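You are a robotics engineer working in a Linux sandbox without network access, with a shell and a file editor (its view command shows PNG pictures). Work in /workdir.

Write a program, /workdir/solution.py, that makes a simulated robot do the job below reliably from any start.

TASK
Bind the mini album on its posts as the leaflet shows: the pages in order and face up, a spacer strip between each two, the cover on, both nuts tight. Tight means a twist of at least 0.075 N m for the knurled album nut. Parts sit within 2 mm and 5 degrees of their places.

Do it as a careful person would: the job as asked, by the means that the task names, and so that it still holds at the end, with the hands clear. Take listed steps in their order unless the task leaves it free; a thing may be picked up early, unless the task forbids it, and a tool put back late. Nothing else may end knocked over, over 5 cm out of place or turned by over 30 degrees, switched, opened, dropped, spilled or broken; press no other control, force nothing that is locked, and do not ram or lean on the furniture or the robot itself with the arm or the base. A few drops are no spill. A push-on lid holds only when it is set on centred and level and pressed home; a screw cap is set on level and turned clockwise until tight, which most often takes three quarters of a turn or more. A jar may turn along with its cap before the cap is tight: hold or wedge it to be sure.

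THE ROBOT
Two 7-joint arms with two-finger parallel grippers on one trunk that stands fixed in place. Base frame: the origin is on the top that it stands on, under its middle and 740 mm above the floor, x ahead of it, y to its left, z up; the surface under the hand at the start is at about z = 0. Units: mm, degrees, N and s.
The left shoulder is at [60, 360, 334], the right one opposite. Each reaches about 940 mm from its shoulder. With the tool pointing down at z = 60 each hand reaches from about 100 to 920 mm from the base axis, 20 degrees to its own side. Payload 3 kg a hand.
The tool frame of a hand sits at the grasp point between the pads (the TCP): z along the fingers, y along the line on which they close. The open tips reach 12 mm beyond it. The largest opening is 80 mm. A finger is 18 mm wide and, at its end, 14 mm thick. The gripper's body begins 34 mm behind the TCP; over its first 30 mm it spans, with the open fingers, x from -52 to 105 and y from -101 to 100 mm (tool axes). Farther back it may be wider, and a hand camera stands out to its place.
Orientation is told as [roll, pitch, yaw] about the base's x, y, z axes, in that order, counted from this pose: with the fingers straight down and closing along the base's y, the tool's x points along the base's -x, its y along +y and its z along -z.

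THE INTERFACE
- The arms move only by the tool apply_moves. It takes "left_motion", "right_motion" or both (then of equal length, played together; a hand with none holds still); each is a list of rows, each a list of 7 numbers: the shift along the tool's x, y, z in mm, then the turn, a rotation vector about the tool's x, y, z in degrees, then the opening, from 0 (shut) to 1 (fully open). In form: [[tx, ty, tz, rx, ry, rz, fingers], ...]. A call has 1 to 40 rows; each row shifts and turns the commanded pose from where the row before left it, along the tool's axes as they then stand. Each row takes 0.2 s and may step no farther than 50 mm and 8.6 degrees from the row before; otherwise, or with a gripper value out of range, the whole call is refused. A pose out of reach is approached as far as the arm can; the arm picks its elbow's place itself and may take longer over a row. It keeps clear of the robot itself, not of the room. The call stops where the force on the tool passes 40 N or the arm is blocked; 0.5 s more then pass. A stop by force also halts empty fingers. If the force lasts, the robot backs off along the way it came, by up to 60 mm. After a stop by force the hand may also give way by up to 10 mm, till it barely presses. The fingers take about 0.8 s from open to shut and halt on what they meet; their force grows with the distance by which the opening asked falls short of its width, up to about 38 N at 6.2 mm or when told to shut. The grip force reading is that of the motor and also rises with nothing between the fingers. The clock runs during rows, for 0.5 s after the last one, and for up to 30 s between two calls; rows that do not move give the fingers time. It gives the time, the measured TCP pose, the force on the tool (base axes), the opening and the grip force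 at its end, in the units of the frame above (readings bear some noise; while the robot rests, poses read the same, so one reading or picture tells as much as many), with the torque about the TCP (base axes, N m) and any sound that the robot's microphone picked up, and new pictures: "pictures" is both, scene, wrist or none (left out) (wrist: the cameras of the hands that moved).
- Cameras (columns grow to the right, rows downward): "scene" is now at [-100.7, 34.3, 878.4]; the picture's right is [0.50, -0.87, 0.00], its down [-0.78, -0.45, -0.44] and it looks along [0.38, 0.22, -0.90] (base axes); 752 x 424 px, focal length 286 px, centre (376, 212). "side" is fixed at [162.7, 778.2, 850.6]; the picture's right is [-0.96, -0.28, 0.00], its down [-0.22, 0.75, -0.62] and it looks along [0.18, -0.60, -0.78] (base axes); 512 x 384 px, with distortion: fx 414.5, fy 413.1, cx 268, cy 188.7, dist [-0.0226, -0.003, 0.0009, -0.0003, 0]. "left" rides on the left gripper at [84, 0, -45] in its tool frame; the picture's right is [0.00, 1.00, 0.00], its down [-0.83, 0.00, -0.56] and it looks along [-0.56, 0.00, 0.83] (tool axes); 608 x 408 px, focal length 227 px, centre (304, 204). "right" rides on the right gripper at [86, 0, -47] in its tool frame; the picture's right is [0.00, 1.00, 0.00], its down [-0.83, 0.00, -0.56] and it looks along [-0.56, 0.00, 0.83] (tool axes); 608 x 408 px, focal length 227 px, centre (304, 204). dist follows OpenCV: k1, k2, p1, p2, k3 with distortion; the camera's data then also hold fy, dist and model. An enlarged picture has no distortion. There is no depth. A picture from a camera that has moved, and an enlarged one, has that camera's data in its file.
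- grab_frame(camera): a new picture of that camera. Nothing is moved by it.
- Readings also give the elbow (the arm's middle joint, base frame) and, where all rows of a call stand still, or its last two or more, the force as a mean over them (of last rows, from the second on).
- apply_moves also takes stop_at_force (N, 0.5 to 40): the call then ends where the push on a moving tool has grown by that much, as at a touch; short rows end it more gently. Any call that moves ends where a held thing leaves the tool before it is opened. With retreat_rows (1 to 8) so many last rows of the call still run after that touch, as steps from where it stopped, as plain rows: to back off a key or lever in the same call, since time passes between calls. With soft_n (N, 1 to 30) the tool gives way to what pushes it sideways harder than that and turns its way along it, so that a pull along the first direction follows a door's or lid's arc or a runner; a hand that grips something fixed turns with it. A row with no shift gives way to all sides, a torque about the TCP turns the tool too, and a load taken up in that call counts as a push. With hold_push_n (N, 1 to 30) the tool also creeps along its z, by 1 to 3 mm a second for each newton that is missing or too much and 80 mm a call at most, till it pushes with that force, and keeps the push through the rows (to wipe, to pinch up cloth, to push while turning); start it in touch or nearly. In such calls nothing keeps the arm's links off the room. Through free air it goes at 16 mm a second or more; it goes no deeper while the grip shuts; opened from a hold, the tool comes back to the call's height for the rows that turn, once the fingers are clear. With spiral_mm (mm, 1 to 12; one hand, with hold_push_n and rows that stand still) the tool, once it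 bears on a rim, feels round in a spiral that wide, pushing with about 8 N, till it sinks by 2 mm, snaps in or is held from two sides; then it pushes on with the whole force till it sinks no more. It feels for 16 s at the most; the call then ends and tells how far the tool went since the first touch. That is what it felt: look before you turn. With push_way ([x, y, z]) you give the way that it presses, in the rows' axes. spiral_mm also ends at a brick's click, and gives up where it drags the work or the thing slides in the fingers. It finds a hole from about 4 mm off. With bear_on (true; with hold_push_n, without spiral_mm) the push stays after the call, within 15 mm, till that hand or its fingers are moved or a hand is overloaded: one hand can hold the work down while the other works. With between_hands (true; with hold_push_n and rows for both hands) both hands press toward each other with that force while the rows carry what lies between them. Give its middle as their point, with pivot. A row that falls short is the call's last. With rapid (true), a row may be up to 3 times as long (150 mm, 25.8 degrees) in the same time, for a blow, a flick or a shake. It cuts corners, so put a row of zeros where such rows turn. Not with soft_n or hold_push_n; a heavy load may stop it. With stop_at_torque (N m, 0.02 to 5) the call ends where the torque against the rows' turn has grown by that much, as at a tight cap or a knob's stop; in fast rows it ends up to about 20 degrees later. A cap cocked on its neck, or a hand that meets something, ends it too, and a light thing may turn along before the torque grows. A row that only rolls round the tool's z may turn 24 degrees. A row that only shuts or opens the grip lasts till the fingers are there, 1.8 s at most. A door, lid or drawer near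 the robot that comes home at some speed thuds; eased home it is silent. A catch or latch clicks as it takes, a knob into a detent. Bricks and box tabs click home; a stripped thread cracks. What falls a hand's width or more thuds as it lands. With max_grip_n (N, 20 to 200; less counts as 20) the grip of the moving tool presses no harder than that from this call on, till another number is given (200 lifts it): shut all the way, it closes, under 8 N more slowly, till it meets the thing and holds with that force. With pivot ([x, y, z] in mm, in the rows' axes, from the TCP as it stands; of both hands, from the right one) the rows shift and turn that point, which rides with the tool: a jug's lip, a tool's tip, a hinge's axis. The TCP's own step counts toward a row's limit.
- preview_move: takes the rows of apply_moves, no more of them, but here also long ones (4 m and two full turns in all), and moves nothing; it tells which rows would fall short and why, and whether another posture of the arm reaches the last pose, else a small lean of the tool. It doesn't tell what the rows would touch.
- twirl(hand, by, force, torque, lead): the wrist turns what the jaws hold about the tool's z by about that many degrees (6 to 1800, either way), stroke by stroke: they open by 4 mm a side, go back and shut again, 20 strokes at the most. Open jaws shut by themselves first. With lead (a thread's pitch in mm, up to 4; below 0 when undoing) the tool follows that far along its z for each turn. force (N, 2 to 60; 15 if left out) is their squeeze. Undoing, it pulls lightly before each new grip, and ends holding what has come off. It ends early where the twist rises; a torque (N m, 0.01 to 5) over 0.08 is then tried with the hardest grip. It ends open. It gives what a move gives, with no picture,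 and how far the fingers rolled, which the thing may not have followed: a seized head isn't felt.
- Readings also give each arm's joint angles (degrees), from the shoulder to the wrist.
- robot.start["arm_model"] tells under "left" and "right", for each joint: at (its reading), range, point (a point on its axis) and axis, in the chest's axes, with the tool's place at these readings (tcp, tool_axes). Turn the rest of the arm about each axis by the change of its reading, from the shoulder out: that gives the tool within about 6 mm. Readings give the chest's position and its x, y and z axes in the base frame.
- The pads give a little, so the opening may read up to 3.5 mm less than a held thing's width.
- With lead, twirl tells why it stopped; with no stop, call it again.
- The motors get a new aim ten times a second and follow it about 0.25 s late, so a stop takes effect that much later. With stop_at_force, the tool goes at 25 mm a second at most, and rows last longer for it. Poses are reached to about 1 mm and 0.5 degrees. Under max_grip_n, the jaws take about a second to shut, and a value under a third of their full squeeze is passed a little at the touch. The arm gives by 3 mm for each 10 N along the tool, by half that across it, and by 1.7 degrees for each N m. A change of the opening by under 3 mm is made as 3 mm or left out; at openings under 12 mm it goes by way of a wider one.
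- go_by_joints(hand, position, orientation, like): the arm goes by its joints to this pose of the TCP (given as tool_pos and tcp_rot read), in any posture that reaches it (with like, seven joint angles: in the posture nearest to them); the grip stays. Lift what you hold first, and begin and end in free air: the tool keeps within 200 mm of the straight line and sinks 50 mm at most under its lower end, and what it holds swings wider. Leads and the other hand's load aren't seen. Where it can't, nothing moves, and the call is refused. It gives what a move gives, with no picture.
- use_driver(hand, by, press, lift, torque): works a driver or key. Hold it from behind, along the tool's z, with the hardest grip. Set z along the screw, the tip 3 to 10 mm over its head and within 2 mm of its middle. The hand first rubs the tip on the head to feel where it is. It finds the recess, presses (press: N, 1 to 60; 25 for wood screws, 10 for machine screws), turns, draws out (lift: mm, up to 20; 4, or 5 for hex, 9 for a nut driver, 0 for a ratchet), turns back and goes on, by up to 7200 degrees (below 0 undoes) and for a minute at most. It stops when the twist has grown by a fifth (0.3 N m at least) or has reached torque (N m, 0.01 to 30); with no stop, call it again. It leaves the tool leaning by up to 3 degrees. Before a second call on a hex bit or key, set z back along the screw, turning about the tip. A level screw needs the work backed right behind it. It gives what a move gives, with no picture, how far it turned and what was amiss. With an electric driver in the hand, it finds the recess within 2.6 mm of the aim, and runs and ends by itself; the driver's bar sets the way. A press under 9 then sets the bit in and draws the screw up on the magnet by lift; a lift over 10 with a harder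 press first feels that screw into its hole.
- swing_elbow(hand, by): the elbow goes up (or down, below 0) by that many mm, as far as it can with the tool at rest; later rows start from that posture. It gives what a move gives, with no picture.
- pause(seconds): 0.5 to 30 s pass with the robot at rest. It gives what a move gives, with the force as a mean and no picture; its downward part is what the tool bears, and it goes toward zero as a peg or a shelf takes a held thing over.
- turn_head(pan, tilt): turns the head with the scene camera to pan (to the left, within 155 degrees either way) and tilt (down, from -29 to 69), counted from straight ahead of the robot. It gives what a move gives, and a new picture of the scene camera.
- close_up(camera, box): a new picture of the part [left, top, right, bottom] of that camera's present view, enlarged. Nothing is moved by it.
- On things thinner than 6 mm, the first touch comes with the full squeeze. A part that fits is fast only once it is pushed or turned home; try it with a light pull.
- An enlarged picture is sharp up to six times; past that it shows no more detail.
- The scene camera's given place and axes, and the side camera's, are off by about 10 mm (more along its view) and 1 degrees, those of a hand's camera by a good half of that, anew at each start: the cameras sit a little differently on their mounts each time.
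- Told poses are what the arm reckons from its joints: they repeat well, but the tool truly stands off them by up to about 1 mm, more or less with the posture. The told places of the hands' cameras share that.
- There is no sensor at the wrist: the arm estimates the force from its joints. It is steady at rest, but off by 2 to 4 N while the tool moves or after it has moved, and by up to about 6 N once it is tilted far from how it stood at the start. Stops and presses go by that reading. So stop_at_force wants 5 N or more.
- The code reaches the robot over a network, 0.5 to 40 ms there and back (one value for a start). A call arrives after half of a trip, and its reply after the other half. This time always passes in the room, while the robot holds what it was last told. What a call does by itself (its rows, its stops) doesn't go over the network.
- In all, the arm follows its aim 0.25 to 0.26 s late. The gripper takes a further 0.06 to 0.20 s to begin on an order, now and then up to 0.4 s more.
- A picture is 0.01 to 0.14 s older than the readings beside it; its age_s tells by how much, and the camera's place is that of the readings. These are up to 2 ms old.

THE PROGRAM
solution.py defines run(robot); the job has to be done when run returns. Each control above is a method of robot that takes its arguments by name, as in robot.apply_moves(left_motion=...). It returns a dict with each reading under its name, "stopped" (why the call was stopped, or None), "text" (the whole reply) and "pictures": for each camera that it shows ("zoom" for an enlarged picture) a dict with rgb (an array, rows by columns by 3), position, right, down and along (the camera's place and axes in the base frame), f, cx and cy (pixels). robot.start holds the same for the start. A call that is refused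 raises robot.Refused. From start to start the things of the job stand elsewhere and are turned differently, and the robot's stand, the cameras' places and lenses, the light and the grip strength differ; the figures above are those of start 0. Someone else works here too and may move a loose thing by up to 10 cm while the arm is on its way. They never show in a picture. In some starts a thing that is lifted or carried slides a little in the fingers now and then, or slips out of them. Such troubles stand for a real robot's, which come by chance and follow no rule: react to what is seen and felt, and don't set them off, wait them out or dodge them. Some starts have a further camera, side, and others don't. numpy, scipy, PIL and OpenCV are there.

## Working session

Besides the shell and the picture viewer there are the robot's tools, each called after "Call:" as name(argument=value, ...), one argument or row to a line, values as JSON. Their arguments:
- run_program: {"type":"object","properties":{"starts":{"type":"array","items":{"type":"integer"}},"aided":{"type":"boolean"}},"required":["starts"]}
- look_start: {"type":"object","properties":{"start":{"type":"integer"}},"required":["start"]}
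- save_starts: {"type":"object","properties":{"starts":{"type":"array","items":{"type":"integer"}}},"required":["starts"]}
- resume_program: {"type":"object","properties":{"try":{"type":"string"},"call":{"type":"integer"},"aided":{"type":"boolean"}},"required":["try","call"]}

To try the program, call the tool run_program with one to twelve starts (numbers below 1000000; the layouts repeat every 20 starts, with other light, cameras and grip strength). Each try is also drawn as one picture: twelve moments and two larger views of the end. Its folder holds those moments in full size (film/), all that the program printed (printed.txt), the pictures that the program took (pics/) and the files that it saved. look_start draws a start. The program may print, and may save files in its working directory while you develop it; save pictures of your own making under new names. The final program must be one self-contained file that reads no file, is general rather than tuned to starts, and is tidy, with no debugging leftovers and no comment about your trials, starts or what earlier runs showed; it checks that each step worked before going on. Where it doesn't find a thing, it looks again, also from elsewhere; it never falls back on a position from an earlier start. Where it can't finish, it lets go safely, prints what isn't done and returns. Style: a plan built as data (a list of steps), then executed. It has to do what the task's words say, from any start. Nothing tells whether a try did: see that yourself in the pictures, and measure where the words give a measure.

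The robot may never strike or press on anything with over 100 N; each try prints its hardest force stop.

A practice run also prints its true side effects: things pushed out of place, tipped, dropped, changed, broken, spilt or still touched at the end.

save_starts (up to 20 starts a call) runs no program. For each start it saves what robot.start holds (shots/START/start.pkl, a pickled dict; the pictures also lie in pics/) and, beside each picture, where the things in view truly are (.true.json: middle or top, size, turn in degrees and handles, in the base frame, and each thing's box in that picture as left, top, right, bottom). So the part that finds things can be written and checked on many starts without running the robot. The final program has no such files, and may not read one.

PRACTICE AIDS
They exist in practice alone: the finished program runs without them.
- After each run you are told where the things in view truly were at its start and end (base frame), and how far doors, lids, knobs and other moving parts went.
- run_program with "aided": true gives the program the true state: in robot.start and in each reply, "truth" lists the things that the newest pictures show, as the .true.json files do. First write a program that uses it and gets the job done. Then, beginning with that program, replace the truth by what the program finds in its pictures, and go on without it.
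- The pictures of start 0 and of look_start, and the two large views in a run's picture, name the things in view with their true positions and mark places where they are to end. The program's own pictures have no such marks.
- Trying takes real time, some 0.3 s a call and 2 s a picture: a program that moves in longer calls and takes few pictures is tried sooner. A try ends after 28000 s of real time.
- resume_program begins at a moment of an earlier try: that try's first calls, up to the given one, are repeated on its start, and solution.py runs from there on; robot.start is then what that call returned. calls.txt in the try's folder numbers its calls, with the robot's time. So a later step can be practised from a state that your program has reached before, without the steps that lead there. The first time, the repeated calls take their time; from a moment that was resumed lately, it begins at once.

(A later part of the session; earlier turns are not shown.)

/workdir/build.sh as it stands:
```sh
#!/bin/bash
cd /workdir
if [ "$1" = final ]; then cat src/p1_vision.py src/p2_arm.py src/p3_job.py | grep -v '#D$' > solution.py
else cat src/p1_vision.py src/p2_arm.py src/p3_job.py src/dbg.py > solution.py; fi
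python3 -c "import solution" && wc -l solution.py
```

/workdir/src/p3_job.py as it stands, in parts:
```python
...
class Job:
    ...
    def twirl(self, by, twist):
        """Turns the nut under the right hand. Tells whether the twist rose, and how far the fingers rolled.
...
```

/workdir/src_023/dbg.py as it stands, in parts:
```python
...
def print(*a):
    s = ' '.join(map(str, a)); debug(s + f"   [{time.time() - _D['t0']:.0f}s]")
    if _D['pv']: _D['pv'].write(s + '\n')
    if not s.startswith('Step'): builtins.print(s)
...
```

View /workdir/dev/pm_20010.png

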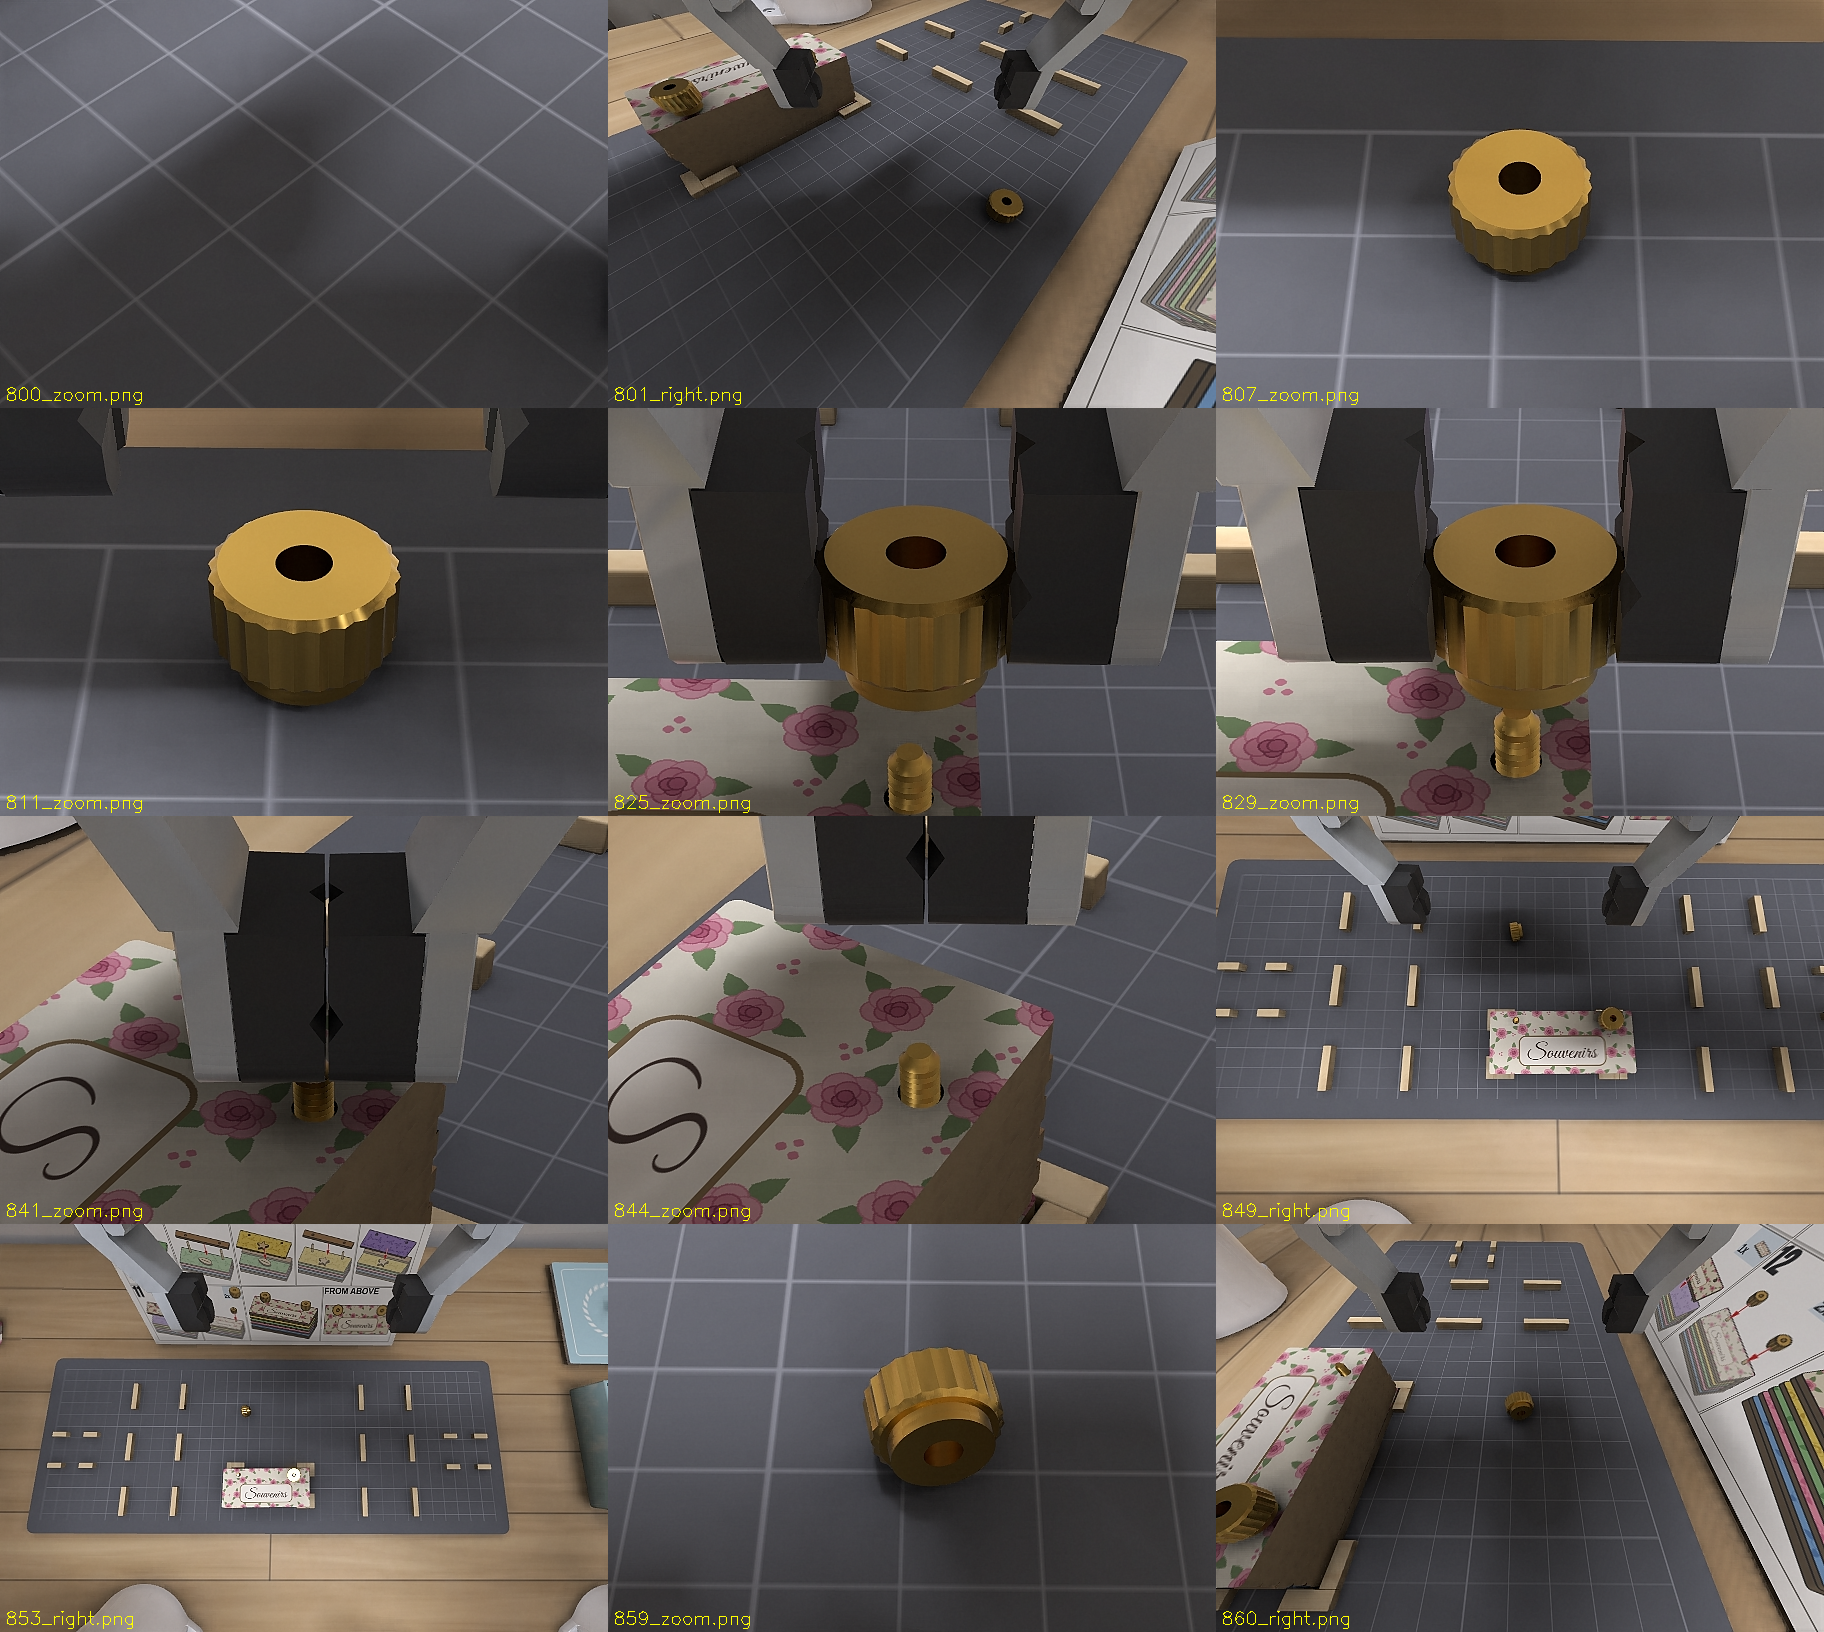

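View /workdir/dev/pm_26016.png

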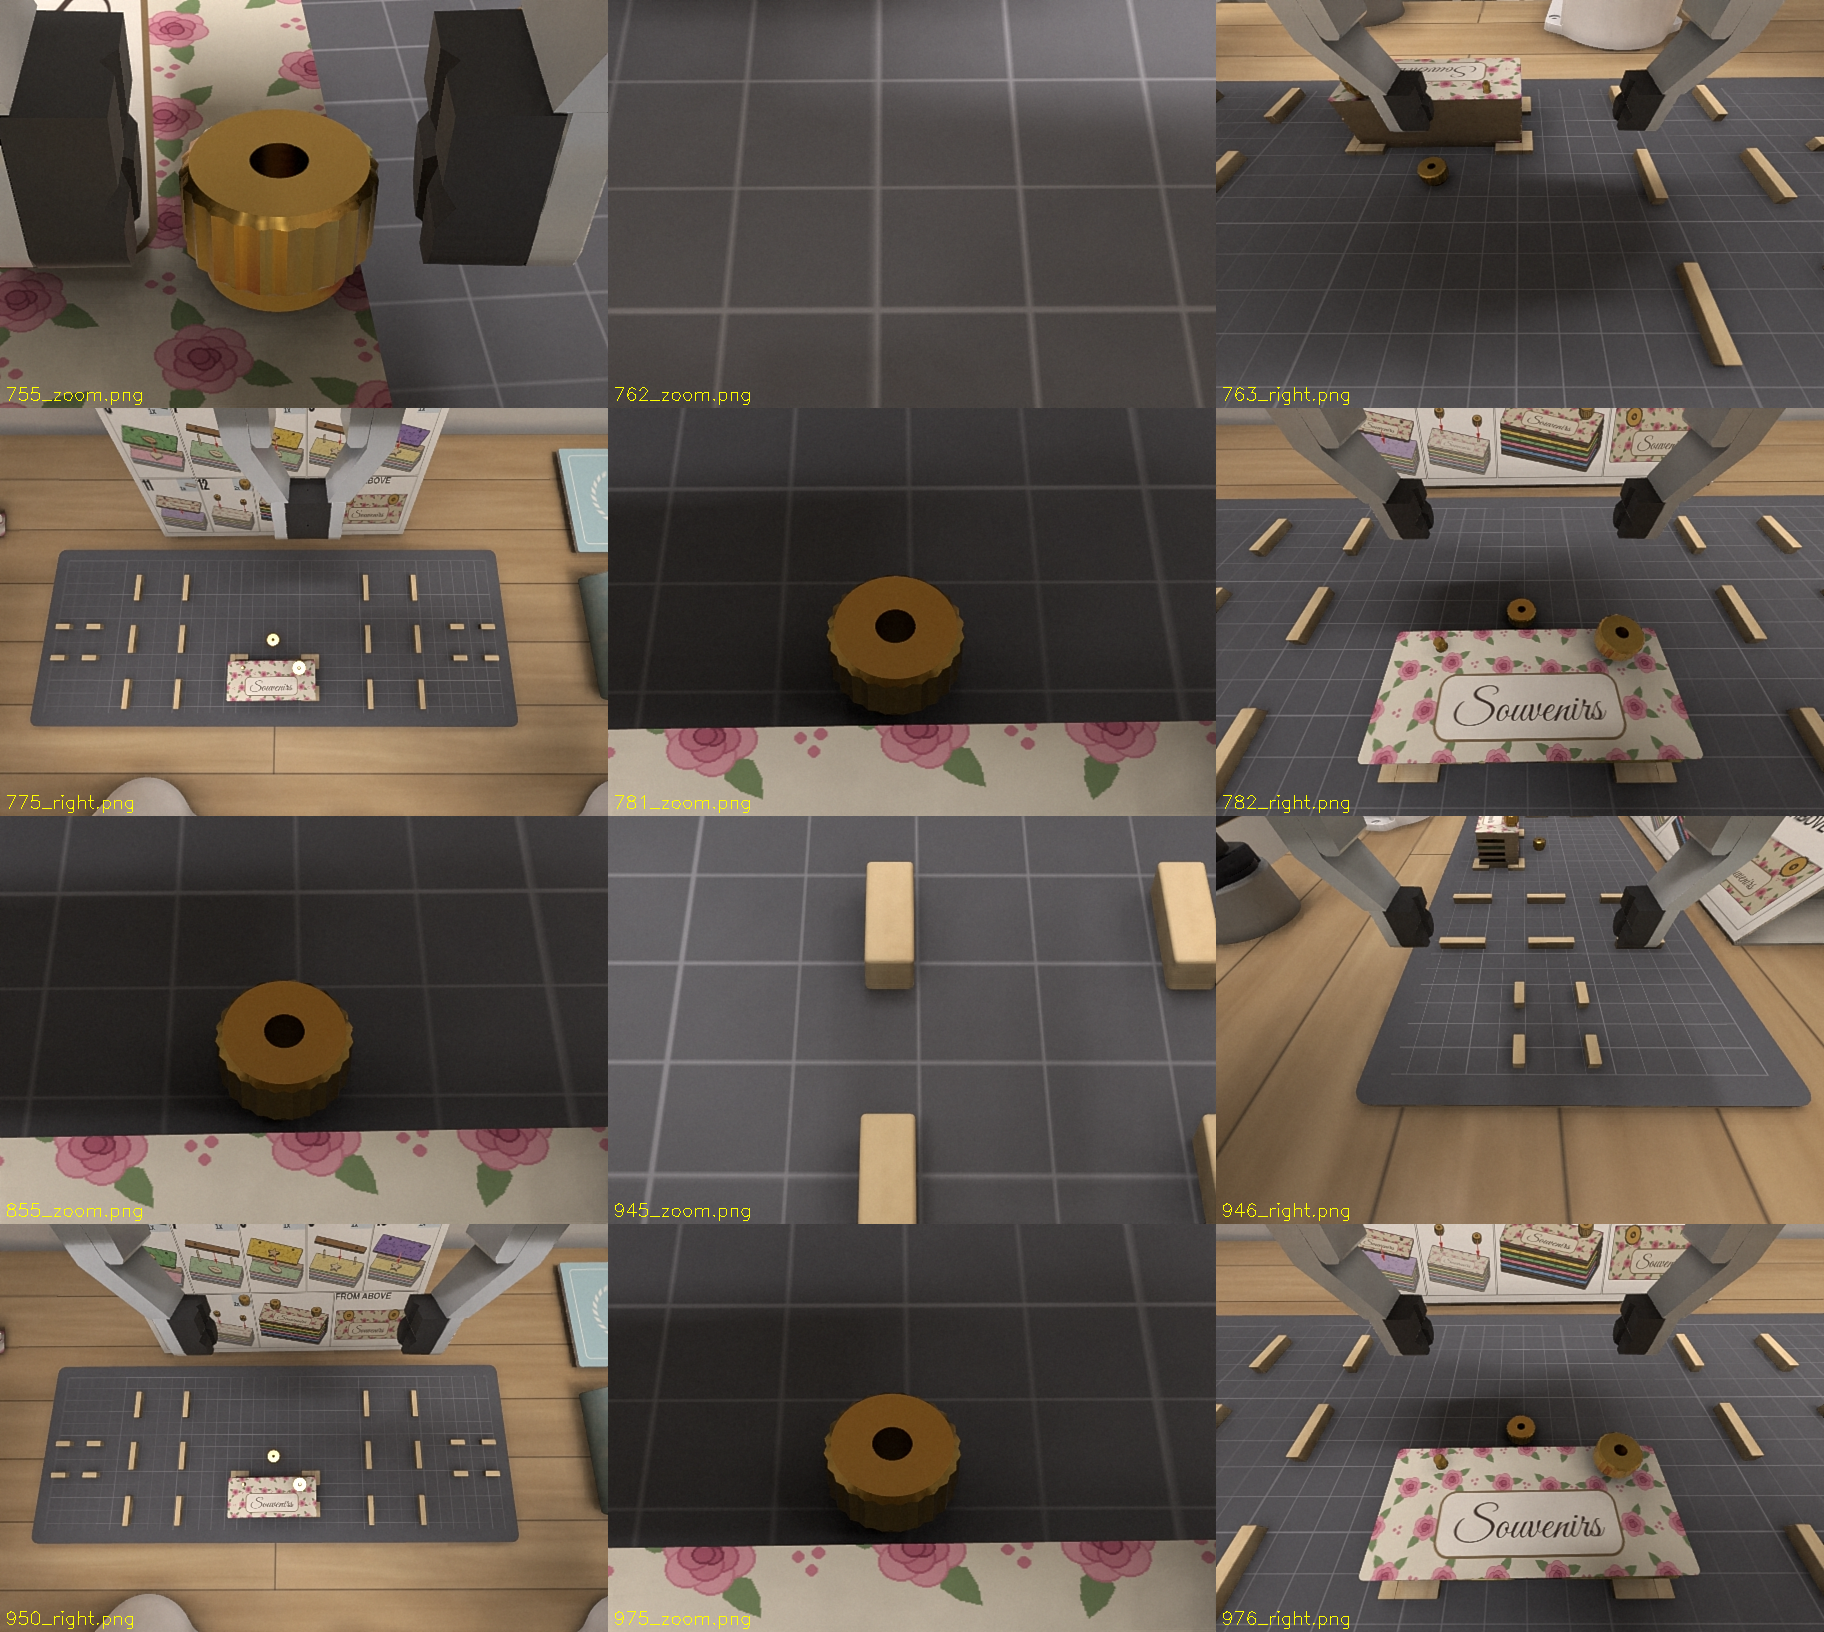

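```bash
cd /workdir && cat > solution.py <<'EOF'
def run(robot):
    def state(tag, r):
        z = robot.close_up(camera="right", box=[230, 130, 378, 230])
        print(tag, r["time"], r["right_tool_pos"], r["right_tcp_rot"], r["right_force"], r["right_gripper_width"], r.get("fingers rolled"), r["stopped"])
        t = robot.grab_frame(camera="right")["truth"]
        print("   ", [(x["name"][-8:], x.get("centre"), x.get("yaw"), x.get("tilt")) for x in t if "nut" in x["name"] or "back" in x["name"] or "cover" in x["name"]])
    state("start", robot.start)
    r = robot.twirl(hand="right", by=360.0, force=15, torque=0.15, lead=0.8)
    state("twirl", r)
    print(r["text"].split("head pan")[-1])
EOF
```

```text
(no output)
```

Call:
resume_program(
  try="045_start20010",
  call=786,
  aided=true,
)

```text
start 20010: the program ran to its end; ended at 1035 s after 5 calls; force stops 0; side effects: none; picture: runs/046_start20010/film.png
truly, at the start (base frame, mm): blue album page middle [340.0, -20.0, 18.0], turned -90.0 degrees; spacer strip middle [335.0, 465.0, 16.0], turned 0.0 degrees; pink album page middle [255.0, 360.0, 18.0], turned -90.0 degrees; spacer strip middle [335.0, -125.0, 16.0], turned 0.0 degrees; green album page middle [425.0, 360.0, 18.0], turned -90.0 degrees; spacer strip middle [335.0, 515.0, 16.0], turned 0.0 degrees; yellow album page middle [255.0, -20.0, 18.0], turned -90.0 degrees; spacer strip middle [335.0, -175.0, 16.0], turned 0.0 degrees; purple album page middle [340.0, 360.0, 16.0], turned -90.0 degrees; rose-print album cover middle [425.0, -20.0, 16.0], turned -90.0 degrees; knurled album nut middle [398.0, 204.0, 12.0], turned 132.0 degrees; knurled album nut middle [380.0, 130.0, 12.0], turned -90.0 degrees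; mini album leaflet middle [620.0, 170.0, 133.0], turned -90.0 degrees; grey craft board middle [350.0, 170.0, 7.0], turned -90.0 degrees; keepsake lid middle [590.0, -450.0, 19.0], turned -90.0 degrees; album back with posts middle [280.0, 170.0, 30.0], turned -90.0 degrees
truly, at the end (base frame, mm): blue album page middle [281.0, 171.0, 15.0], turned -90.0 degrees; spacer strip middle [299.0, 172.0, 37.0], turned 90.0 degrees; pink album page middle [280.0, 171.0, 22.0], turned -90.0 degrees; spacer strip middle [299.0, 171.0, 16.0], turned 90.0 degrees; green album page middle [280.0, 171.0, 29.0], turned -90.0 degrees; spacer strip middle [299.0, 171.0, 23.0], turned 90.0 degrees; yellow album page middle [281.0, 171.0, 36.0], turned -89.0 degrees; spacer strip middle [299.0, 171.0, 30.0], turned 91.0 degrees; purple album page middle [281.0, 171.0, 41.0], turned -90.0 degrees; rose-print album cover middle [281.0, 172.0, 44.0], turned -90.0 degrees; knurled album nut middle [299.0, 211.0, 57.0], turned -134.0 degrees; knurled album nut middle [299.0, 131.0, 53.0], turned -135.0 degrees; album back with posts middle [281.0, 171.0, 30.0], turned -90.0 degrees; grey craft board middle [350.0, 171.0, 7.0], turned -90.0 degrees; mini album leaflet middle [620.0, 170.0, 133.0], turned -90.0 degrees; napkin middle [549.0, 785.0, 25.0], its own corners [[580.0, 877.0, 2.0], [527.0, 819.0, 10.0], [568.0, 668.0, 0.0], [619.0, 694.0, 48.0]], 18% lying open
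start 1007.4 [300.5, 211.5, 69.6] [0.2, -0.3, 90.1] [0.3, 0.7, 4.0] 17.9 None None
    [('um cover', [280.0, 171.0, 44.0], -90.0, 1), ('lbum nut', [300.0, 213.0, 59.0], -140.0, 0), ('lbum nut', [298.0, 131.0, 53.0], -135.0, 0), ('th posts', [280.0, 171.0, 30.0], -90.0, 0)]
twirl 1035.2 [299.9, 210.5, 69.4] [0.4, -0.1, 89.4] [-1.0, 1.3, -0.9] 28.9 360.0 None
    [('um cover', [281.0, 172.0, 44.0], -90.0, 1), ('lbum nut', [299.0, 211.0, 57.0], -134.0, 0), ('lbum nut', [299.0, 131.0, 53.0], -135.0, 0), ('th posts', [281.0, 171.0, 30.0], -90.0, 0)]
, tilt: [22.4, 62.9]
fingers rolled: 360.0
strokes: 4
```

```bash
cd /workdir && cat > solution.py <<'EOF'
def run(robot):
    def state(tag, r):
        z = robot.close_up(camera="right", box=[230, 130, 378, 230])
        print(tag, r["time"], r["right_tool_pos"], r["right_tcp_rot"], r["right_force"], r["right_gripper_width"], r.get("fingers rolled"), r["stopped"])
        t = robot.grab_frame(camera="right")["truth"]
        print("   ", [x for x in t if "nut" in x["name"] or "back" in x["name"]])
    state("start", robot.start)
EOF
for n in 825 829 841; do cat runs/045_start20010/pics/${n}_zoom.json | tr -d ' \n'; echo; done; for n in 746 751 762 769 712 713 721 725 731 735; do echo -n "$n "; cat runs/045_start20010/pics/${n}_zoom.json | tr -d ' \n' | cut -c1-200; echo; done
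```

```text
{"position":[298.8,124.9,127.4],"right":[-1.0,0.0039,-0.0002],"down":[0.0031,0.8295,0.5583],"along":[0.0023,0.5583,-0.8295],"f":1023.8,"cx":282.6,"cy":-277.1,"age_s":0.028}
{"position":[299.5,124.4,121.6],"right":[-1.0,-0.0021,0.001],"down":[-0.0012,0.8265,0.563],"along":[-0.002,0.563,-0.8265],"f":1023.8,"cx":281.2,"cy":-275.8,"age_s":0.047}
{"position":[343.8,136.4,113.9],"right":[-0.8669,-0.4983,0.0101],"down":[-0.4065,0.7184,0.5645],"along":[-0.2885,0.4853,-0.8254],"f":875.2,"cx":265.9,"cy":-224.8,"age_s":0.044}
746 {"position":[299.1,44.3,125.7],"right":[-1.0,-0.0077,0.0008],"down":[-0.0058,0.8256,0.5642],"along":[-0.005,0.5641,-0.8257],"f":917.6,"cx":284.8,"cy":-227.4,"age_s":0.049}

751 {"position":[299.5,45.4,122.3],"right":[-1.0,0.0011,0.0058],"down":[0.0041,0.8319,0.5549],"along":[-0.0043,0.5549,-0.8319],"f":922.6,"cx":279.8,"cy":-225.3,"age_s":0.035}

762 {"position":[299.3,44.3,114.1],"right":[-1.0,0.0054,0.0037],"down":[0.0066,0.8263,0.5632],"along":[-0.0001,0.5632,-0.8264],"f":1012.9,"cx":274.6,"cy":-288.5,"age_s":0.021}

769 {"position":[298.1,43.7,111.6],"right":[-0.9999,0.012,-0.0051],"down":[0.0069,0.822,0.5694],"along":[0.011,0.5693,-0.822],"f":1021.8,"cx":278.1,"cy":-285.2,"age_s":0.023}

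712 {"position":[279.9,85.6,107.8],"right":[-1.0,0.0073,0.0013],"down":[0.0067,0.8277,0.561],"along":[0.003,0.5611,-0.8277],"f":399.1,"cx":285.4,"cy":78.4,"age_s":0.051}

713 {"position":[279.9,85.6,107.8],"right":[-1.0,0.0073,0.0013],"down":[0.0067,0.8277,0.561],"along":[0.003,0.5611,-0.8277],"f":1036.7,"cx":278.9,"cy":-521.6,"age_s":0.047}

721 {"position":[268.7,84.2,139.3],"right":[-1.0,0.0008,-0.0005],"down":[0.0004,0.8286,0.5598],"along":[0.0008,0.5598,-0.8286],"f":454.3,"cx":349.6,"cy":165.6,"age_s":0.025}

725 {"position":[330.6,84.8,139.8],"right":[-1.0,0.001,-0.0006],"down":[0.0004,0.8288,0.5595],"along":[0.001,0.5595,-0.8288],"f":451.7,"cx":57.5,"cy":168.4,"age_s":0.038}

731 {"position":[441.9,67.3,124.6],"right":[-0.7082,-0.706,0.0033],"down":[-0.584,0.5884,0.5592],"along":[-0.3967,0.3941,-0.8291],"f":889.3,"cx":290.9,"cy":126.9,"age_s":0.035}

735 {"position":[439.9,68.7,89.7],"right":[-0.7084,-0.7058,-0.0009],"down":[-0.5823,0.5836,0.5659],"along":[-0.3989,0.4014,-0.8245],"f":992.9,"cx":290.2,"cy":-92.6,"age_s":0.048}
```

Call:
resume_program(
  try="045_start20010",
  call=785,
  aided=true,
)

```text
start 20010: the program ran to its end; ended at 1006 s after 2 calls; force stops 0; side effects: album nut is still touched; picture: runs/047_start20010/film.png
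truly, at the start (base frame, mm): blue album page middle [340.0, -20.0, 18.0], turned -90.0 degrees; spacer strip middle [335.0, 465.0, 16.0], turned 0.0 degrees; pink album page middle [255.0, 360.0, 18.0], turned -90.0 degrees; spacer strip middle [335.0, -125.0, 16.0], turned 0.0 degrees; green album page middle [425.0, 360.0, 18.0], turned -90.0 degrees; spacer strip middle [335.0, 515.0, 16.0], turned 0.0 degrees; yellow album page middle [255.0, -20.0, 18.0], turned -90.0 degrees; spacer strip middle [335.0, -175.0, 16.0], turned 0.0 degrees; purple album page middle [340.0, 360.0, 16.0], turned -90.0 degrees; rose-print album cover middle [425.0, -20.0, 16.0], turned -90.0 degrees; knurled album nut middle [398.0, 204.0, 12.0], turned 132.0 degrees; knurled album nut middle [380.0, 130.0, 12.0], turned -90.0 degrees; mini album leaflet middle [620.0, 170.0, 133.0], turned -90.0 degrees; grey craft board middle [350.0, 170.0, 7.0], turned -90.0 degrees; keepsake lid middle [590.0, -450.0, 19.0], turned -90.0 degrees; album back with posts middle [280.0, 170.0, 30.0], turned -90.0 degrees
truly, at the end (base frame, mm): blue album page middle [279.0, 170.0, 15.0], turned -90.0 degrees; spacer strip middle [298.0, 171.0, 37.0], turned 90.0 degrees; pink album page middle [279.0, 171.0, 22.0], turned -90.0 degrees; spacer strip middle [298.0, 171.0, 16.0], turned 90.0 degrees; green album page middle [279.0, 171.0, 29.0], turned -90.0 degrees; spacer strip middle [298.0, 171.0, 23.0], turned 90.0 degrees; yellow album page middle [280.0, 171.0, 36.0], turned -90.0 degrees; spacer strip middle [298.0, 170.0, 30.0], turned 90.0 degrees; purple album page middle [280.0, 171.0, 41.0], turned -90.0 degrees; rose-print album cover middle [280.0, 171.0, 44.0], turned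 -90.0 degrees; knurled album nut middle [299.0, 211.0, 61.0], turned -140.0 degrees; knurled album nut middle [298.0, 131.0, 53.0], turned -135.0 degrees; album back with posts middle [280.0, 171.0, 30.0], turned -90.0 degrees; grey craft board middle [350.0, 171.0, 7.0], turned -90.0 degrees; mini album leaflet middle [620.0, 170.0, 133.0], turned -90.0 degrees; napkin middle [549.0, 785.0, 25.0], its own corners [[580.0, 877.0, 2.0], [527.0, 819.0, 10.0], [568.0, 668.0, 0.0], [619.0, 694.0, 48.0]], 18% lying open
start 1006.4 [299.8, 210.1, 71.8] [-0.2, 0.4, 89.7] [1.9, 2.4, 0.4] 17.9 None None
    [{'name': 'knurled album nut', 'centre': [299.0, 211.0, 61.0], 'size': [19.0, 19.0, 12.0], 'yaw': -140.0, 'tilt': 0, 'foot_top_z': [55.0, 67.0]}, {'name': 'knurled album nut', 'centre': [298.0, 131.0, 53.0], 'size': [19.0, 19.0, 12.0], 'yaw': -135.0, 'tilt': 0, 'foot_top_z': [47.0, 59.0]}, {'name': 'album back with posts', 'centre': [280.0, 171.0, 30.0], 'size': [125.0, 54.0, 47.0], 'yaw': -90.0, 'tilt': 0, 'foot_top_z': [6.0, 53.0]}]
```

```bash
cd /workdir && cp dev/final_027.py solution.py && cp -r src src_027 && ./build.sh final && cmp solution.py dev/final_027.py && echo same
grep -h 'nut down' runs/*/log.txt | python3 -c "
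import sys,re,numpy as np
a=[]
for l in sys.stdin:
    m=re.findall(r'\[([^\]]*)\]',l)
    n=np.array(m[0].split(),float); p=np.array(m[1].split(),float); a.append(n-p)
a=np.array(a); r=np.hypot(a[:,0],a[:,1])
print(len(a),'xy',np.percentile(r,[25,50,75,90,95,100]).round(2),'z',np.percentile(a[:,2],[0,5,25,50,75,95,100]).round(2))
print(np.c_[r,a[:,2]][np.argsort(-r)][:15].round(2).tolist())
"
grep -c 'did not take the thread' runs/*/printed.txt | grep -v ':0'; echo; grep -h 'Trying again' runs/02[0-9]*/printed.txt runs/045*/printed.txt | sort | uniq -c | sort -rn
```

```text
1699 solution.py
same
75 xy [0.25 0.41 0.57 0.72 0.78 1.04] z [-3.1  -2.93 -2.4  -2.2  -2.1  -1.8  -1.5 ]
[[1.04, -1.8], [0.98, -2.1], [0.92, -2.6], [0.78, -2.5], [0.78, -2.2], [0.76, -2.3], [0.76, -2.0], [0.72, -2.1], [0.71, -1.9], [0.64, -1.9], [0.64, -2.1], [0.64, -2.1], [0.6, -2.7], [0.6, -1.9], [0.58, -2.2]]
runs/045_start20010/printed.txt:1

     53   Trying again: the nut is not where it was
     39   Trying again: the spacer slipped out of the fingers
     33   Trying again: no grip fits the nut where it lies
     25   Trying again: the nut slipped out of the fingers
     20   Trying again: the nut lies out of reach
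     18   Trying again: the nut has moved
     12   Trying again: the fingers did not get hold of the yellow
     11   Trying again: the spacer is not where it was
     11   Trying again: the pink slipped out of the fingers
      9   Trying again: the yellow lies out of reach
      9   Trying again: the green slipped out of the fingers
      9   Trying again: the green lies out of reach
      8   Trying again: the yellow slipped out of the fingers
      7   Trying again: the fingers did not get hold of the spacer
      6   Trying again: the nut has shifted in the fingers
      6   Trying again: the blue slipped out of the fingers
      4   Trying again: the spacer lies out of reach
      3   Trying again: the spacer has moved
      2   Trying again: the purple slipped out of the fingers
      2   Trying again: the cover slipped out of the fingers
      1   Trying again: the way to it was blocked
      1   Trying again: the spacer has shifted too far in the fingers
      1   Trying again: the place to lay it down is taken
      1   Trying again: the nut did not take the thread
      1   Trying again: no grip fits the yellow where it lies
      1   Trying again: no grip fits the green where it lies
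      1   Trying again: no good grip was found
```

```bash
cd /workdir && for f in runs/0{19,23,26,27,29,45}*/printed.txt; do awk -v f=$(basename $(dirname $f)) '/^Step/{s=$2} /Trying again/{sub(/ *Trying again: /,""); c[s" "$0]++} END{for(k in c) print f, k, c[k]}' $f 2>/dev/null; done | sort | cut -c1-120; ls runs | cut -c1-3 | uniq -c | tr '\n' ' '
```

```text
019_start110 14: the spacer slipped out of the fingers 1
019_start110 7: the blue slipped out of the fingers 1
019_start117 18: the nut has shifted in the fingers 1
019_start119 18: the nut has moved 1
019_start119 18: the nut is not where it was 2
019_start119 18: the nut lies out of reach 7
023_start146 10: the spacer has shifted too far in the fingers 1
023_start146 10: the spacer slipped out of the fingers 1
023_start146 15: the way to it was blocked 1
023_start148 17: the nut has shifted in the fingers 1
023_start148 18: the nut has shifted in the fingers 1
023_start150 8: the spacer slipped out of the fingers 1
023_start151 13: the yellow slipped out of the fingers 2
027_start152 18: the nut has moved 1
027_start157 17: the nut has moved 1
027_start158 11: the green slipped out of the fingers 1
027_start166 11: no grip fits the green where it lies 1
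027_start168 14: the spacer slipped out of the fingers 1
027_start168 8: the spacer slipped out of the fingers 1
029_start10167 8: the spacer slipped out of the fingers 1
029_start4160 9: the pink slipped out of the fingers 1
029_start6162 17: the nut has shifted in the fingers 1
045_start20010 18: the nut did not take the thread 1
045_start20010 18: the nut is not where it was 13
045_start22012 8: the spacer slipped out of the fingers 1
045_start26016 18: no grip fits the nut where it lies 12
045_start26016 18: the nut is not where it was 2
045_start27017 10: the spacer slipped out of the fingers 1
045_start27017 11: the green slipped out of the fingers 1
045_start28000 12: the spacer slipped out of the fingers 1
045_start28000 9: the pink slipped out of the fingers 1
045_start30005 18: the nut has shifted in the fingers 1
      1 002       5 003       1 004       1 005       1 006       1 007       6 008       8 009       1 010       1 011       1 012      12 013       1 014       1 015       1 016       8 017      10 018      12 019      10 020      10 021      10 022      12 023       1 024       1 025       1 026      12 027       1 028      12 029       1 030       1 031       1 032       1 033       1 034       1 035       1 036       1 037       1 038       1 039       1 040       1 041       1 042       1 043       1 044      12 045       1 046       1 047 
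```

```bash
cd /workdir && grep -h -A3 'LOST nut' runs/*/log.txt | grep -E 'fell to' | cut -c1-150; sed -n 450,475p src/p3_job.py; sed -n 818,846p src/p3_job.py; cat dev/layouts.py | head -30; ls shots | head -30 | tr '\n' ' '
```

```text
  fell to [367.1 315.7 13.3] h-0.0 t0.5  TRUE [367.0, 316.0, 12.0] y-114.0 t0 z[6.0, 18.0]
  fell to [367.4 315.6 13.7] h-0.0 t0.5  TRUE [367.0, 316.0, 12.0] y-111.0 t0 z[6.0, 18.0]
  fell to [348.8 128.0 13.2] h0.0 t0.5  TRUE [349.0, 128.0, 12.0] y-107.0 t0 z[6.0, 18.0]
  fell to [299.1 126.5 44.8] h-0.0 t0.5  TRUE [298.0, 131.0, 57.0] y-64.0 t0 z[51.0, 63.0]
  fell to [346.1 132.3 14.9] h-0.0 t0.4  TRUE [347.0, 132.0, 12.0] y-52.0 t180 z[6.0, 18.0]
  fell to [373.2 222.9 14.7] h-0.0 t0.6  TRUE [373.0, 223.0, 12.0] y-72.0 t0 z[6.0, 18.0]
  fell to [275.1 255.3 14.1] h0.0 t0.6  TRUE [274.0, 255.0, 12.0] y-122.0 t0 z[6.0, 18.0]
  fell to [266.8 244.2 12.9] h0.0 t0.4  TRUE [248.0, 231.0, 57.0] y61.0 t0 z[51.0, 63.0]
  fell to [353.7 139.0 14.9] h-0.0 t0.5  TRUE [352.0, 139.0, 12.0] y-121.0 t0 z[6.0, 18.0]
  fell to ?  TRUE [286.0, 201.0, 57.0] y-143.0 t0 z[51.0, 63.0]
  fell to [303.6 232.9 15.9] h-0.0 t0.5  TRUE [302.0, 233.0, 12.0] y-89.0 t0 z[6.0, 18.0]
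  fell to [298.8 77.0 13.7] h0.0 t0.5  TRUE [299.0, 78.0, 12.0] y-90.0 t0 z[6.0, 18.0]
  fell to [289.1 61.4 14.4] h0.0 t0.6  TRUE [248.0, 30.0, 57.0] y-54.0 t0 z[51.0, 63.0]
  fell to [351.7 132.5 14.0] h-0.0 t0.5  TRUE [351.0, 133.0, 12.0] y-106.0 t0 z[6.0, 18.0]
  fell to [351.2 212.2 13.9] h-14.0 t0.5  TRUE [350.0, 212.0, 12.0] y121.0 t0 z[6.0, 18.0]
  fell to [333.9 137.4 14.1] h-23.7 t0.5  TRUE [333.0, 138.0, 12.0] y-4.0 t0 z[6.0, 18.0]
  fell to [330.9 130.4 13.4] h-25.3 t0.7  TRUE [331.0, 131.0, 12.0] y-116.0 t0 z[6.0, 18.0]
  fell to [258.1 192.5 48.9] h48.7 t0.6  TRUE [257.0, 192.0, 52.0] y-12.0 t0 z[46.0, 58.0]
  fell to [345.8 119.3 13.6] h-18.2 t0.6  TRUE [345.0, 120.0, 12.0] y-3.0 t0 z[6.0, 18.0]
  fell to [375.6 120.3 14.3] h0.0 t0.2  TRUE [374.0, 121.0, 12.0] y-7.0 t0 z[6.0, 18.0]
  fell to [280.8 264.3 13.7] h-27.4 t0.4  TRUE [280.0, 264.0, 12.0] y-118.0 t0 z[6.0, 18.0]
  fell to [286.2 275.1 13.5] h14.2 t0.9  TRUE [286.0, 275.0, 12.0] y-76.0 t0 z[6.0, 18.0]
  fell to [333.6 135.6 15.6] h-27.0 t0.8  TRUE [332.0, 135.0, 12.0] y-132.0 t0 z[6.0, 18.0]
  fell to [296.8 260.9 15.4] h-0.0 t0.5  TRUE [295.0, 261.0, 12.0] y-135.0 t0 z[6.0, 18.0]
  fell to [279.6 189.7 16.0] h-50.1 t0.7  TRUE [279.0, 190.0, 12.0] y-69.0 t0 z[6.0, 18.0]
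  fell to [332.3 262.0 16.0] h0.0 t0.4  TRUE [331.0, 262.0, 12.0] y-91.0 t0 z[6.0, 18.0]
  fell to [291.0 262.3 16.0] h-0.0 t0.5  TRUE [290.0, 262.0, 12.0] y-91.0 t0 z[6.0, 18.0]
        x, y, _ = within(self.album, pose[:3, 3])
        at_end = abs(y) - HALF_LENGTH > max(0, abs(x + PAGE.hole_x) - PAGE.half_width)
        bearing = heading(self.album) + (np.copysign(90, y) if at_end else 90 - np.copysign(90, x))
        away = frame(rpy=(0, 0, bearing))[:3, 0]
        for arm, turn in product((self.right, self.left), (180, 0, 90, -90)):
            hand = tool_frame(pose[:3, 3] + 3 * away + (0, 0, TIP), (0, 0, bearing + turn))
            end = frame(PULL * away) @ hand
            way = [raised(hand, 45), hand, raised(end, self.floor + TIP + 3 - end[2, 3]), raised(end, 120)]
            if (turn % 180 and fingers_meet(hand, 0, self.album_top()) > 5) or not arm.might_reach(hand):
                continue
            self.make_room(arm)
            arm.opening = 0
            if not (self.route(arm, way[0], after=way[1:]) and self.travel(arm, way[0])):
                continue
            for _ in range(3):
                if arm.lower(arm.pose[2, 3] - TIP - self.floor + 2, 6) < hand[2, 3] - TIP - self.floor + 12:
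                    break
                arm.follow([raised(arm.pose, 3), frame(4 * away) @ raised(arm.pose, 3)])
            debug(f"  pull {name} from {show(pose)} hand {show(arm.pose)} {arm.side}")  #D
            arm.follow([frame(PULL * away) @ arm.pose], 2, hold_push_n=5)
            debug(f"  pulled hand {show(arm.pose)} F {arm.reply[arm.side + '_force']}")  #D
            return self.look_for_fallen(arm, name, frame(PULL * away) @ pose)

    def look_at(self, arm, name, pose):
        """Finds the part again from close by. Gives its pose and the picture."""
        view = arm.look(placed(pose, extent(name)), margin=12)
        return 135

    def set_nut_on(self, side):
        """Sets a nut level on the tip of a post. Gives the hand's heading."""
        arm = self.right
        self.fetch("nut", lambda load: [self.hand_on_nut(side, POST_HEIGHT, yaw) for yaw in (90, 135)])
        yaw = self.twirling_yaw(side)
        self.carry_to(arm, self.hand_on_nut(side, POST_HEIGHT + 8, yaw), pace=10)

        def hand_at(gap):
            nut = self.nut_at(side, POST_HEIGHT + gap)
            hand = self.hand_on_nut(side, POST_HEIGHT + gap, yaw)
            return frame(placed(nut, NUT_FOOT) - placed(hand @ arm.load.pose, NUT_FOOT)) @ hand

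        for gaps in ((7, 4), (1.5,)):
            self.measure_load(arm)
            x, y, z = arm.load.pose[:3, 3]
            if tilt(arm.load.pose) > 3.5 or np.hypot(x, y) > 1.5 or z > NUT_GRIP + 4:
                raise Mishap("the nut has shifted in the fingers")
            for gap in gaps:
                self.carry(arm, [hand_at(gap)], 5)
        arm.settle(hand_at(1.5))
        arm.descend(hand_at(-3.5), 6)
        debug(f"  nut down {show(arm.pose @ arm.load.pose)} post {self.nut_at(side, POST_HEIGHT)[:3, 3].round(1)}")  #D
        self.check_load(arm)
        return yaw

    def twirl(self, by, twist):
        """Turns the nut under the right hand. Tells whether the twist rose, and how far the fingers rolled.
import json,glob,pickle
for s in range(20):
    T={}
    for f in sorted(glob.glob(f'shots/{s}/pics/*.true.json')):
        for t in json.load(open(f))['things']:
            T[(t['name'],tuple(t['centre']))]=t
    st=pickle.load(open(f'shots/{s}/start.pkl','rb'))
    print('==',s,st['left_tool_pos'],st['right_tool_pos'],st['head pan, tilt'],st['chest position'],st['pictures']['scene']['position'],list(st['pictures']), st['pictures']['left']['f'],st['pictures']['scene']['f'])
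    if s<6:
      for k in sorted(T):
        t=T[k];print('   ',t['name'],t['centre'],t['size'],t['yaw'],t['tilt'],t['foot_top_z'])
    else:
      for k in sorted(T):
        t=T[k]
        if 'board' in k[0] or 'leaflet' in k[0] or 'back' in k[0] or 'cover' in k[0]: print('   ',t['name'],t['centre'],t['size'],t['yaw'])
      print('    ',[k[0].split()[0] for k in sorted(T)])
0 1 10 11 12 13 14 15 16 17 18 19 2 3 4 5 6 7 8 9 
```

```bash
cd /workdir && python3 - <<'EOF'
import glob,re,numpy as np
rows=[]
for f in sorted(glob.glob('runs/*/log.txt')):
    L=[l for l in open(f) if l.startswith('  nut s')]
    v=np.array([[float(x) for x in l.split()[2:6]] for l in L]).reshape(-1,4)
    v=v[v[:,0]>0.5]
    a,b=v[v[:,2]<0],v[v[:,2]>0]
    if len(a)>2 and len(b)>1:
        rows.append([*(a[0,1:3]-(0,-40)),*(a[min(4,len(a)-1),1:3]-(0,-40)),*(b[0,1:3]-(0,40))])
        print(f.split('/')[1],np.round(rows[-1],1))
r=np.array(rows);print(len(r),r.mean(0).round(2),r.std(0).round(2),np.abs(r).max(0).round(2))
EOF
```

```text
Traceback (most recent call last):
  File "<stdin>", line 5, in <module>
ValueError: could not convert string to float: '['
```

```bash
cd /workdir && python3 - <<'EOF'
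import glob,re,numpy as np
rows=[]
for f in sorted(glob.glob('runs/*/log.txt')):
    L=[l.replace('[',' ').replace(']',' ') for l in open(f) if l.startswith('  nut s')]
    v=[]
    for l in L:
        try: v.append([float(x) for x in l.split()[2:6]])
        except ValueError: pass
    v=np.array(v).reshape(-1,4)
    v=v[v[:,0]>0.5]
    a,b=v[v[:,2]<0],v[v[:,2]>0]
    if len(a)>2 and len(b)>1:
        rows.append([*(a[0,1:3]-(0,-40)),*(a[min(4,len(a)-1),1:3]-(0,-40)),*(b[0,1:3]-(0,40))])
        print(f.split('/')[1],np.round(rows[-1],1))
r=np.array(rows);print(len(r),r.mean(0).round(2),r.std(0).round(2),np.abs(r).max(0).round(2))
EOF
```

```text
012_start1 [ 0.1 -0.5  0.2 -0.6  0.6 -0.7]
018_start22 [ 0.2 -0.9 -0.  -1.  -0.3 -1.1]
018_start23 [-0.5 -1.3 -0.3 -1.3 -0.6 -0.6]
018_start25 [-0.6 -0.8 -0.6 -0.8  0.  -1.1]
018_start33 [-0.2 -0.3 -0.8 -0.3 -0.5 -1. ]
018_start34 [-0.4 -1.2 -0.1 -0.8 -0.9 -0.3]
018_start35 [ 0.4 -1.   0.7 -1.2  0.1 -0.8]
018_start38 [-0.  -1.  -0.3 -0.8 -0.5 -0.4]
018_start57 [ 0.6 -1.3 -0.  -0.6 -0.2 -0.4]
018_start59 [-0.4 -0.9 -0.4 -0.9  0.  -1.3]
018_start79 [-0.  -0.6 -0.4 -0.5 -0.2 -1.1]
11 [-0.07 -0.89 -0.18 -0.8  -0.22 -0.8 ] [0.37 0.31 0.39 0.28 0.39 0.33] [0.6 1.3 0.8 1.3 0.9 1.3]
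```

```bash
cd /workdir && grep -h 'held nut' runs/02[0-2]*/log.txt | head -3; grep -h '^  posts' runs/02[0-2]*/log.txt | head -3; python3 - <<'EOF'
import glob,re,numpy as np
H,P,D,N,PG=[],[],[],[],[]
def arr(s): return np.array(s.replace(',',' ').split(),float)
for f in sorted(glob.glob('runs/0[12]*/log.txt')):
    if int(f[5:8])<13: continue
    for l in open(f):
        m=re.findall(r'\[([^\]]*)\]',l)
        if l.startswith('  held nut') and 'TRUE' in l:
            a,t=arr(m[1]),arr(m[2])
            if a[2]>60 and np.abs(a-t-(0,0,6)).max()<3: H.append(a-t-(0,0,6))
        if l.startswith('  held') and 'nut' not in l and 'TRUE' in l:
            a,t=arr(m[1]),arr(m[2])
            if a[2]>48 and np.abs(a-t)[:2].max()<3: PG.append(a-t)
        if l.startswith('  posts') and 'TRUE' in l:
            a,t=arr(m[0]),arr(m[1]); P.append(a-t-(18.5,0,-19))
        if l.startswith('  nut down'): D.append(arr(m[0])-arr(m[1]))
for n,a in (('held nut - truth',H),('held plate - truth',PG),('posts - truth',P),('nut down',D)):
    a=np.array(a);print(n,len(a),np.mean(a,0).round(2),a.std(0).round(2))
EOF
```

```text
  held nut s 0.86 change [-0.34  0.15 -0.53 -0.09  0.58 -0.01] at [297.8 130.5 73.5] h44.6 t0.3  TRUE [298.0, 131.0, 68.0] y-70.0 t0 z[62.0, 74.0]
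  held nut s 0.83 change [-0.25  0.15  0.37 -0.1  -0.08 -0.22] at [297.4 130.6 69.9] h44.9 t0.7  TRUE [298.0, 131.0, 64.0] y-70.0 t1 z[58.0, 70.0]
  held nut s 0.95 change [-1.    0.48 -0.17 -0.16  0.33 -0.01] at [338.7 -20.4 43.1] h-0.0 t0.4  TRUE [339.0, -21.0, 37.0] y31.0 t0 z[31.0, 43.0]
  posts [298.5 170.6 11.4] h-0.0 t0.0 s 0.86  TRUE [280.0, 170.0, 30.0] y-90.0 t0 z[6.0, 53.0]
  posts [298.4 170.8 11.4] h0.1 t0.0 s 0.79  TRUE [279.0, 171.0, 30.0] y-90.0 t0 z[6.0, 53.0]
  posts [298.4 170.9 11.4] h0.1 t0.0 s 0.84  TRUE [279.0, 171.0, 30.0] y-90.0 t0 z[6.0, 53.0]
held nut - truth 154 [-0.14 -0.13  0.27] [0.63 0.57 0.49]
held plate - truth 992 [-0.04 -0.04  1.05] [0.67 0.61 1.43]
posts - truth 531 [0.05 0.01 0.3 ] [0.7  0.66 0.42]
nut down 73 [ 0.05 -0.15 -2.22] [0.33 0.32 0.31]
```

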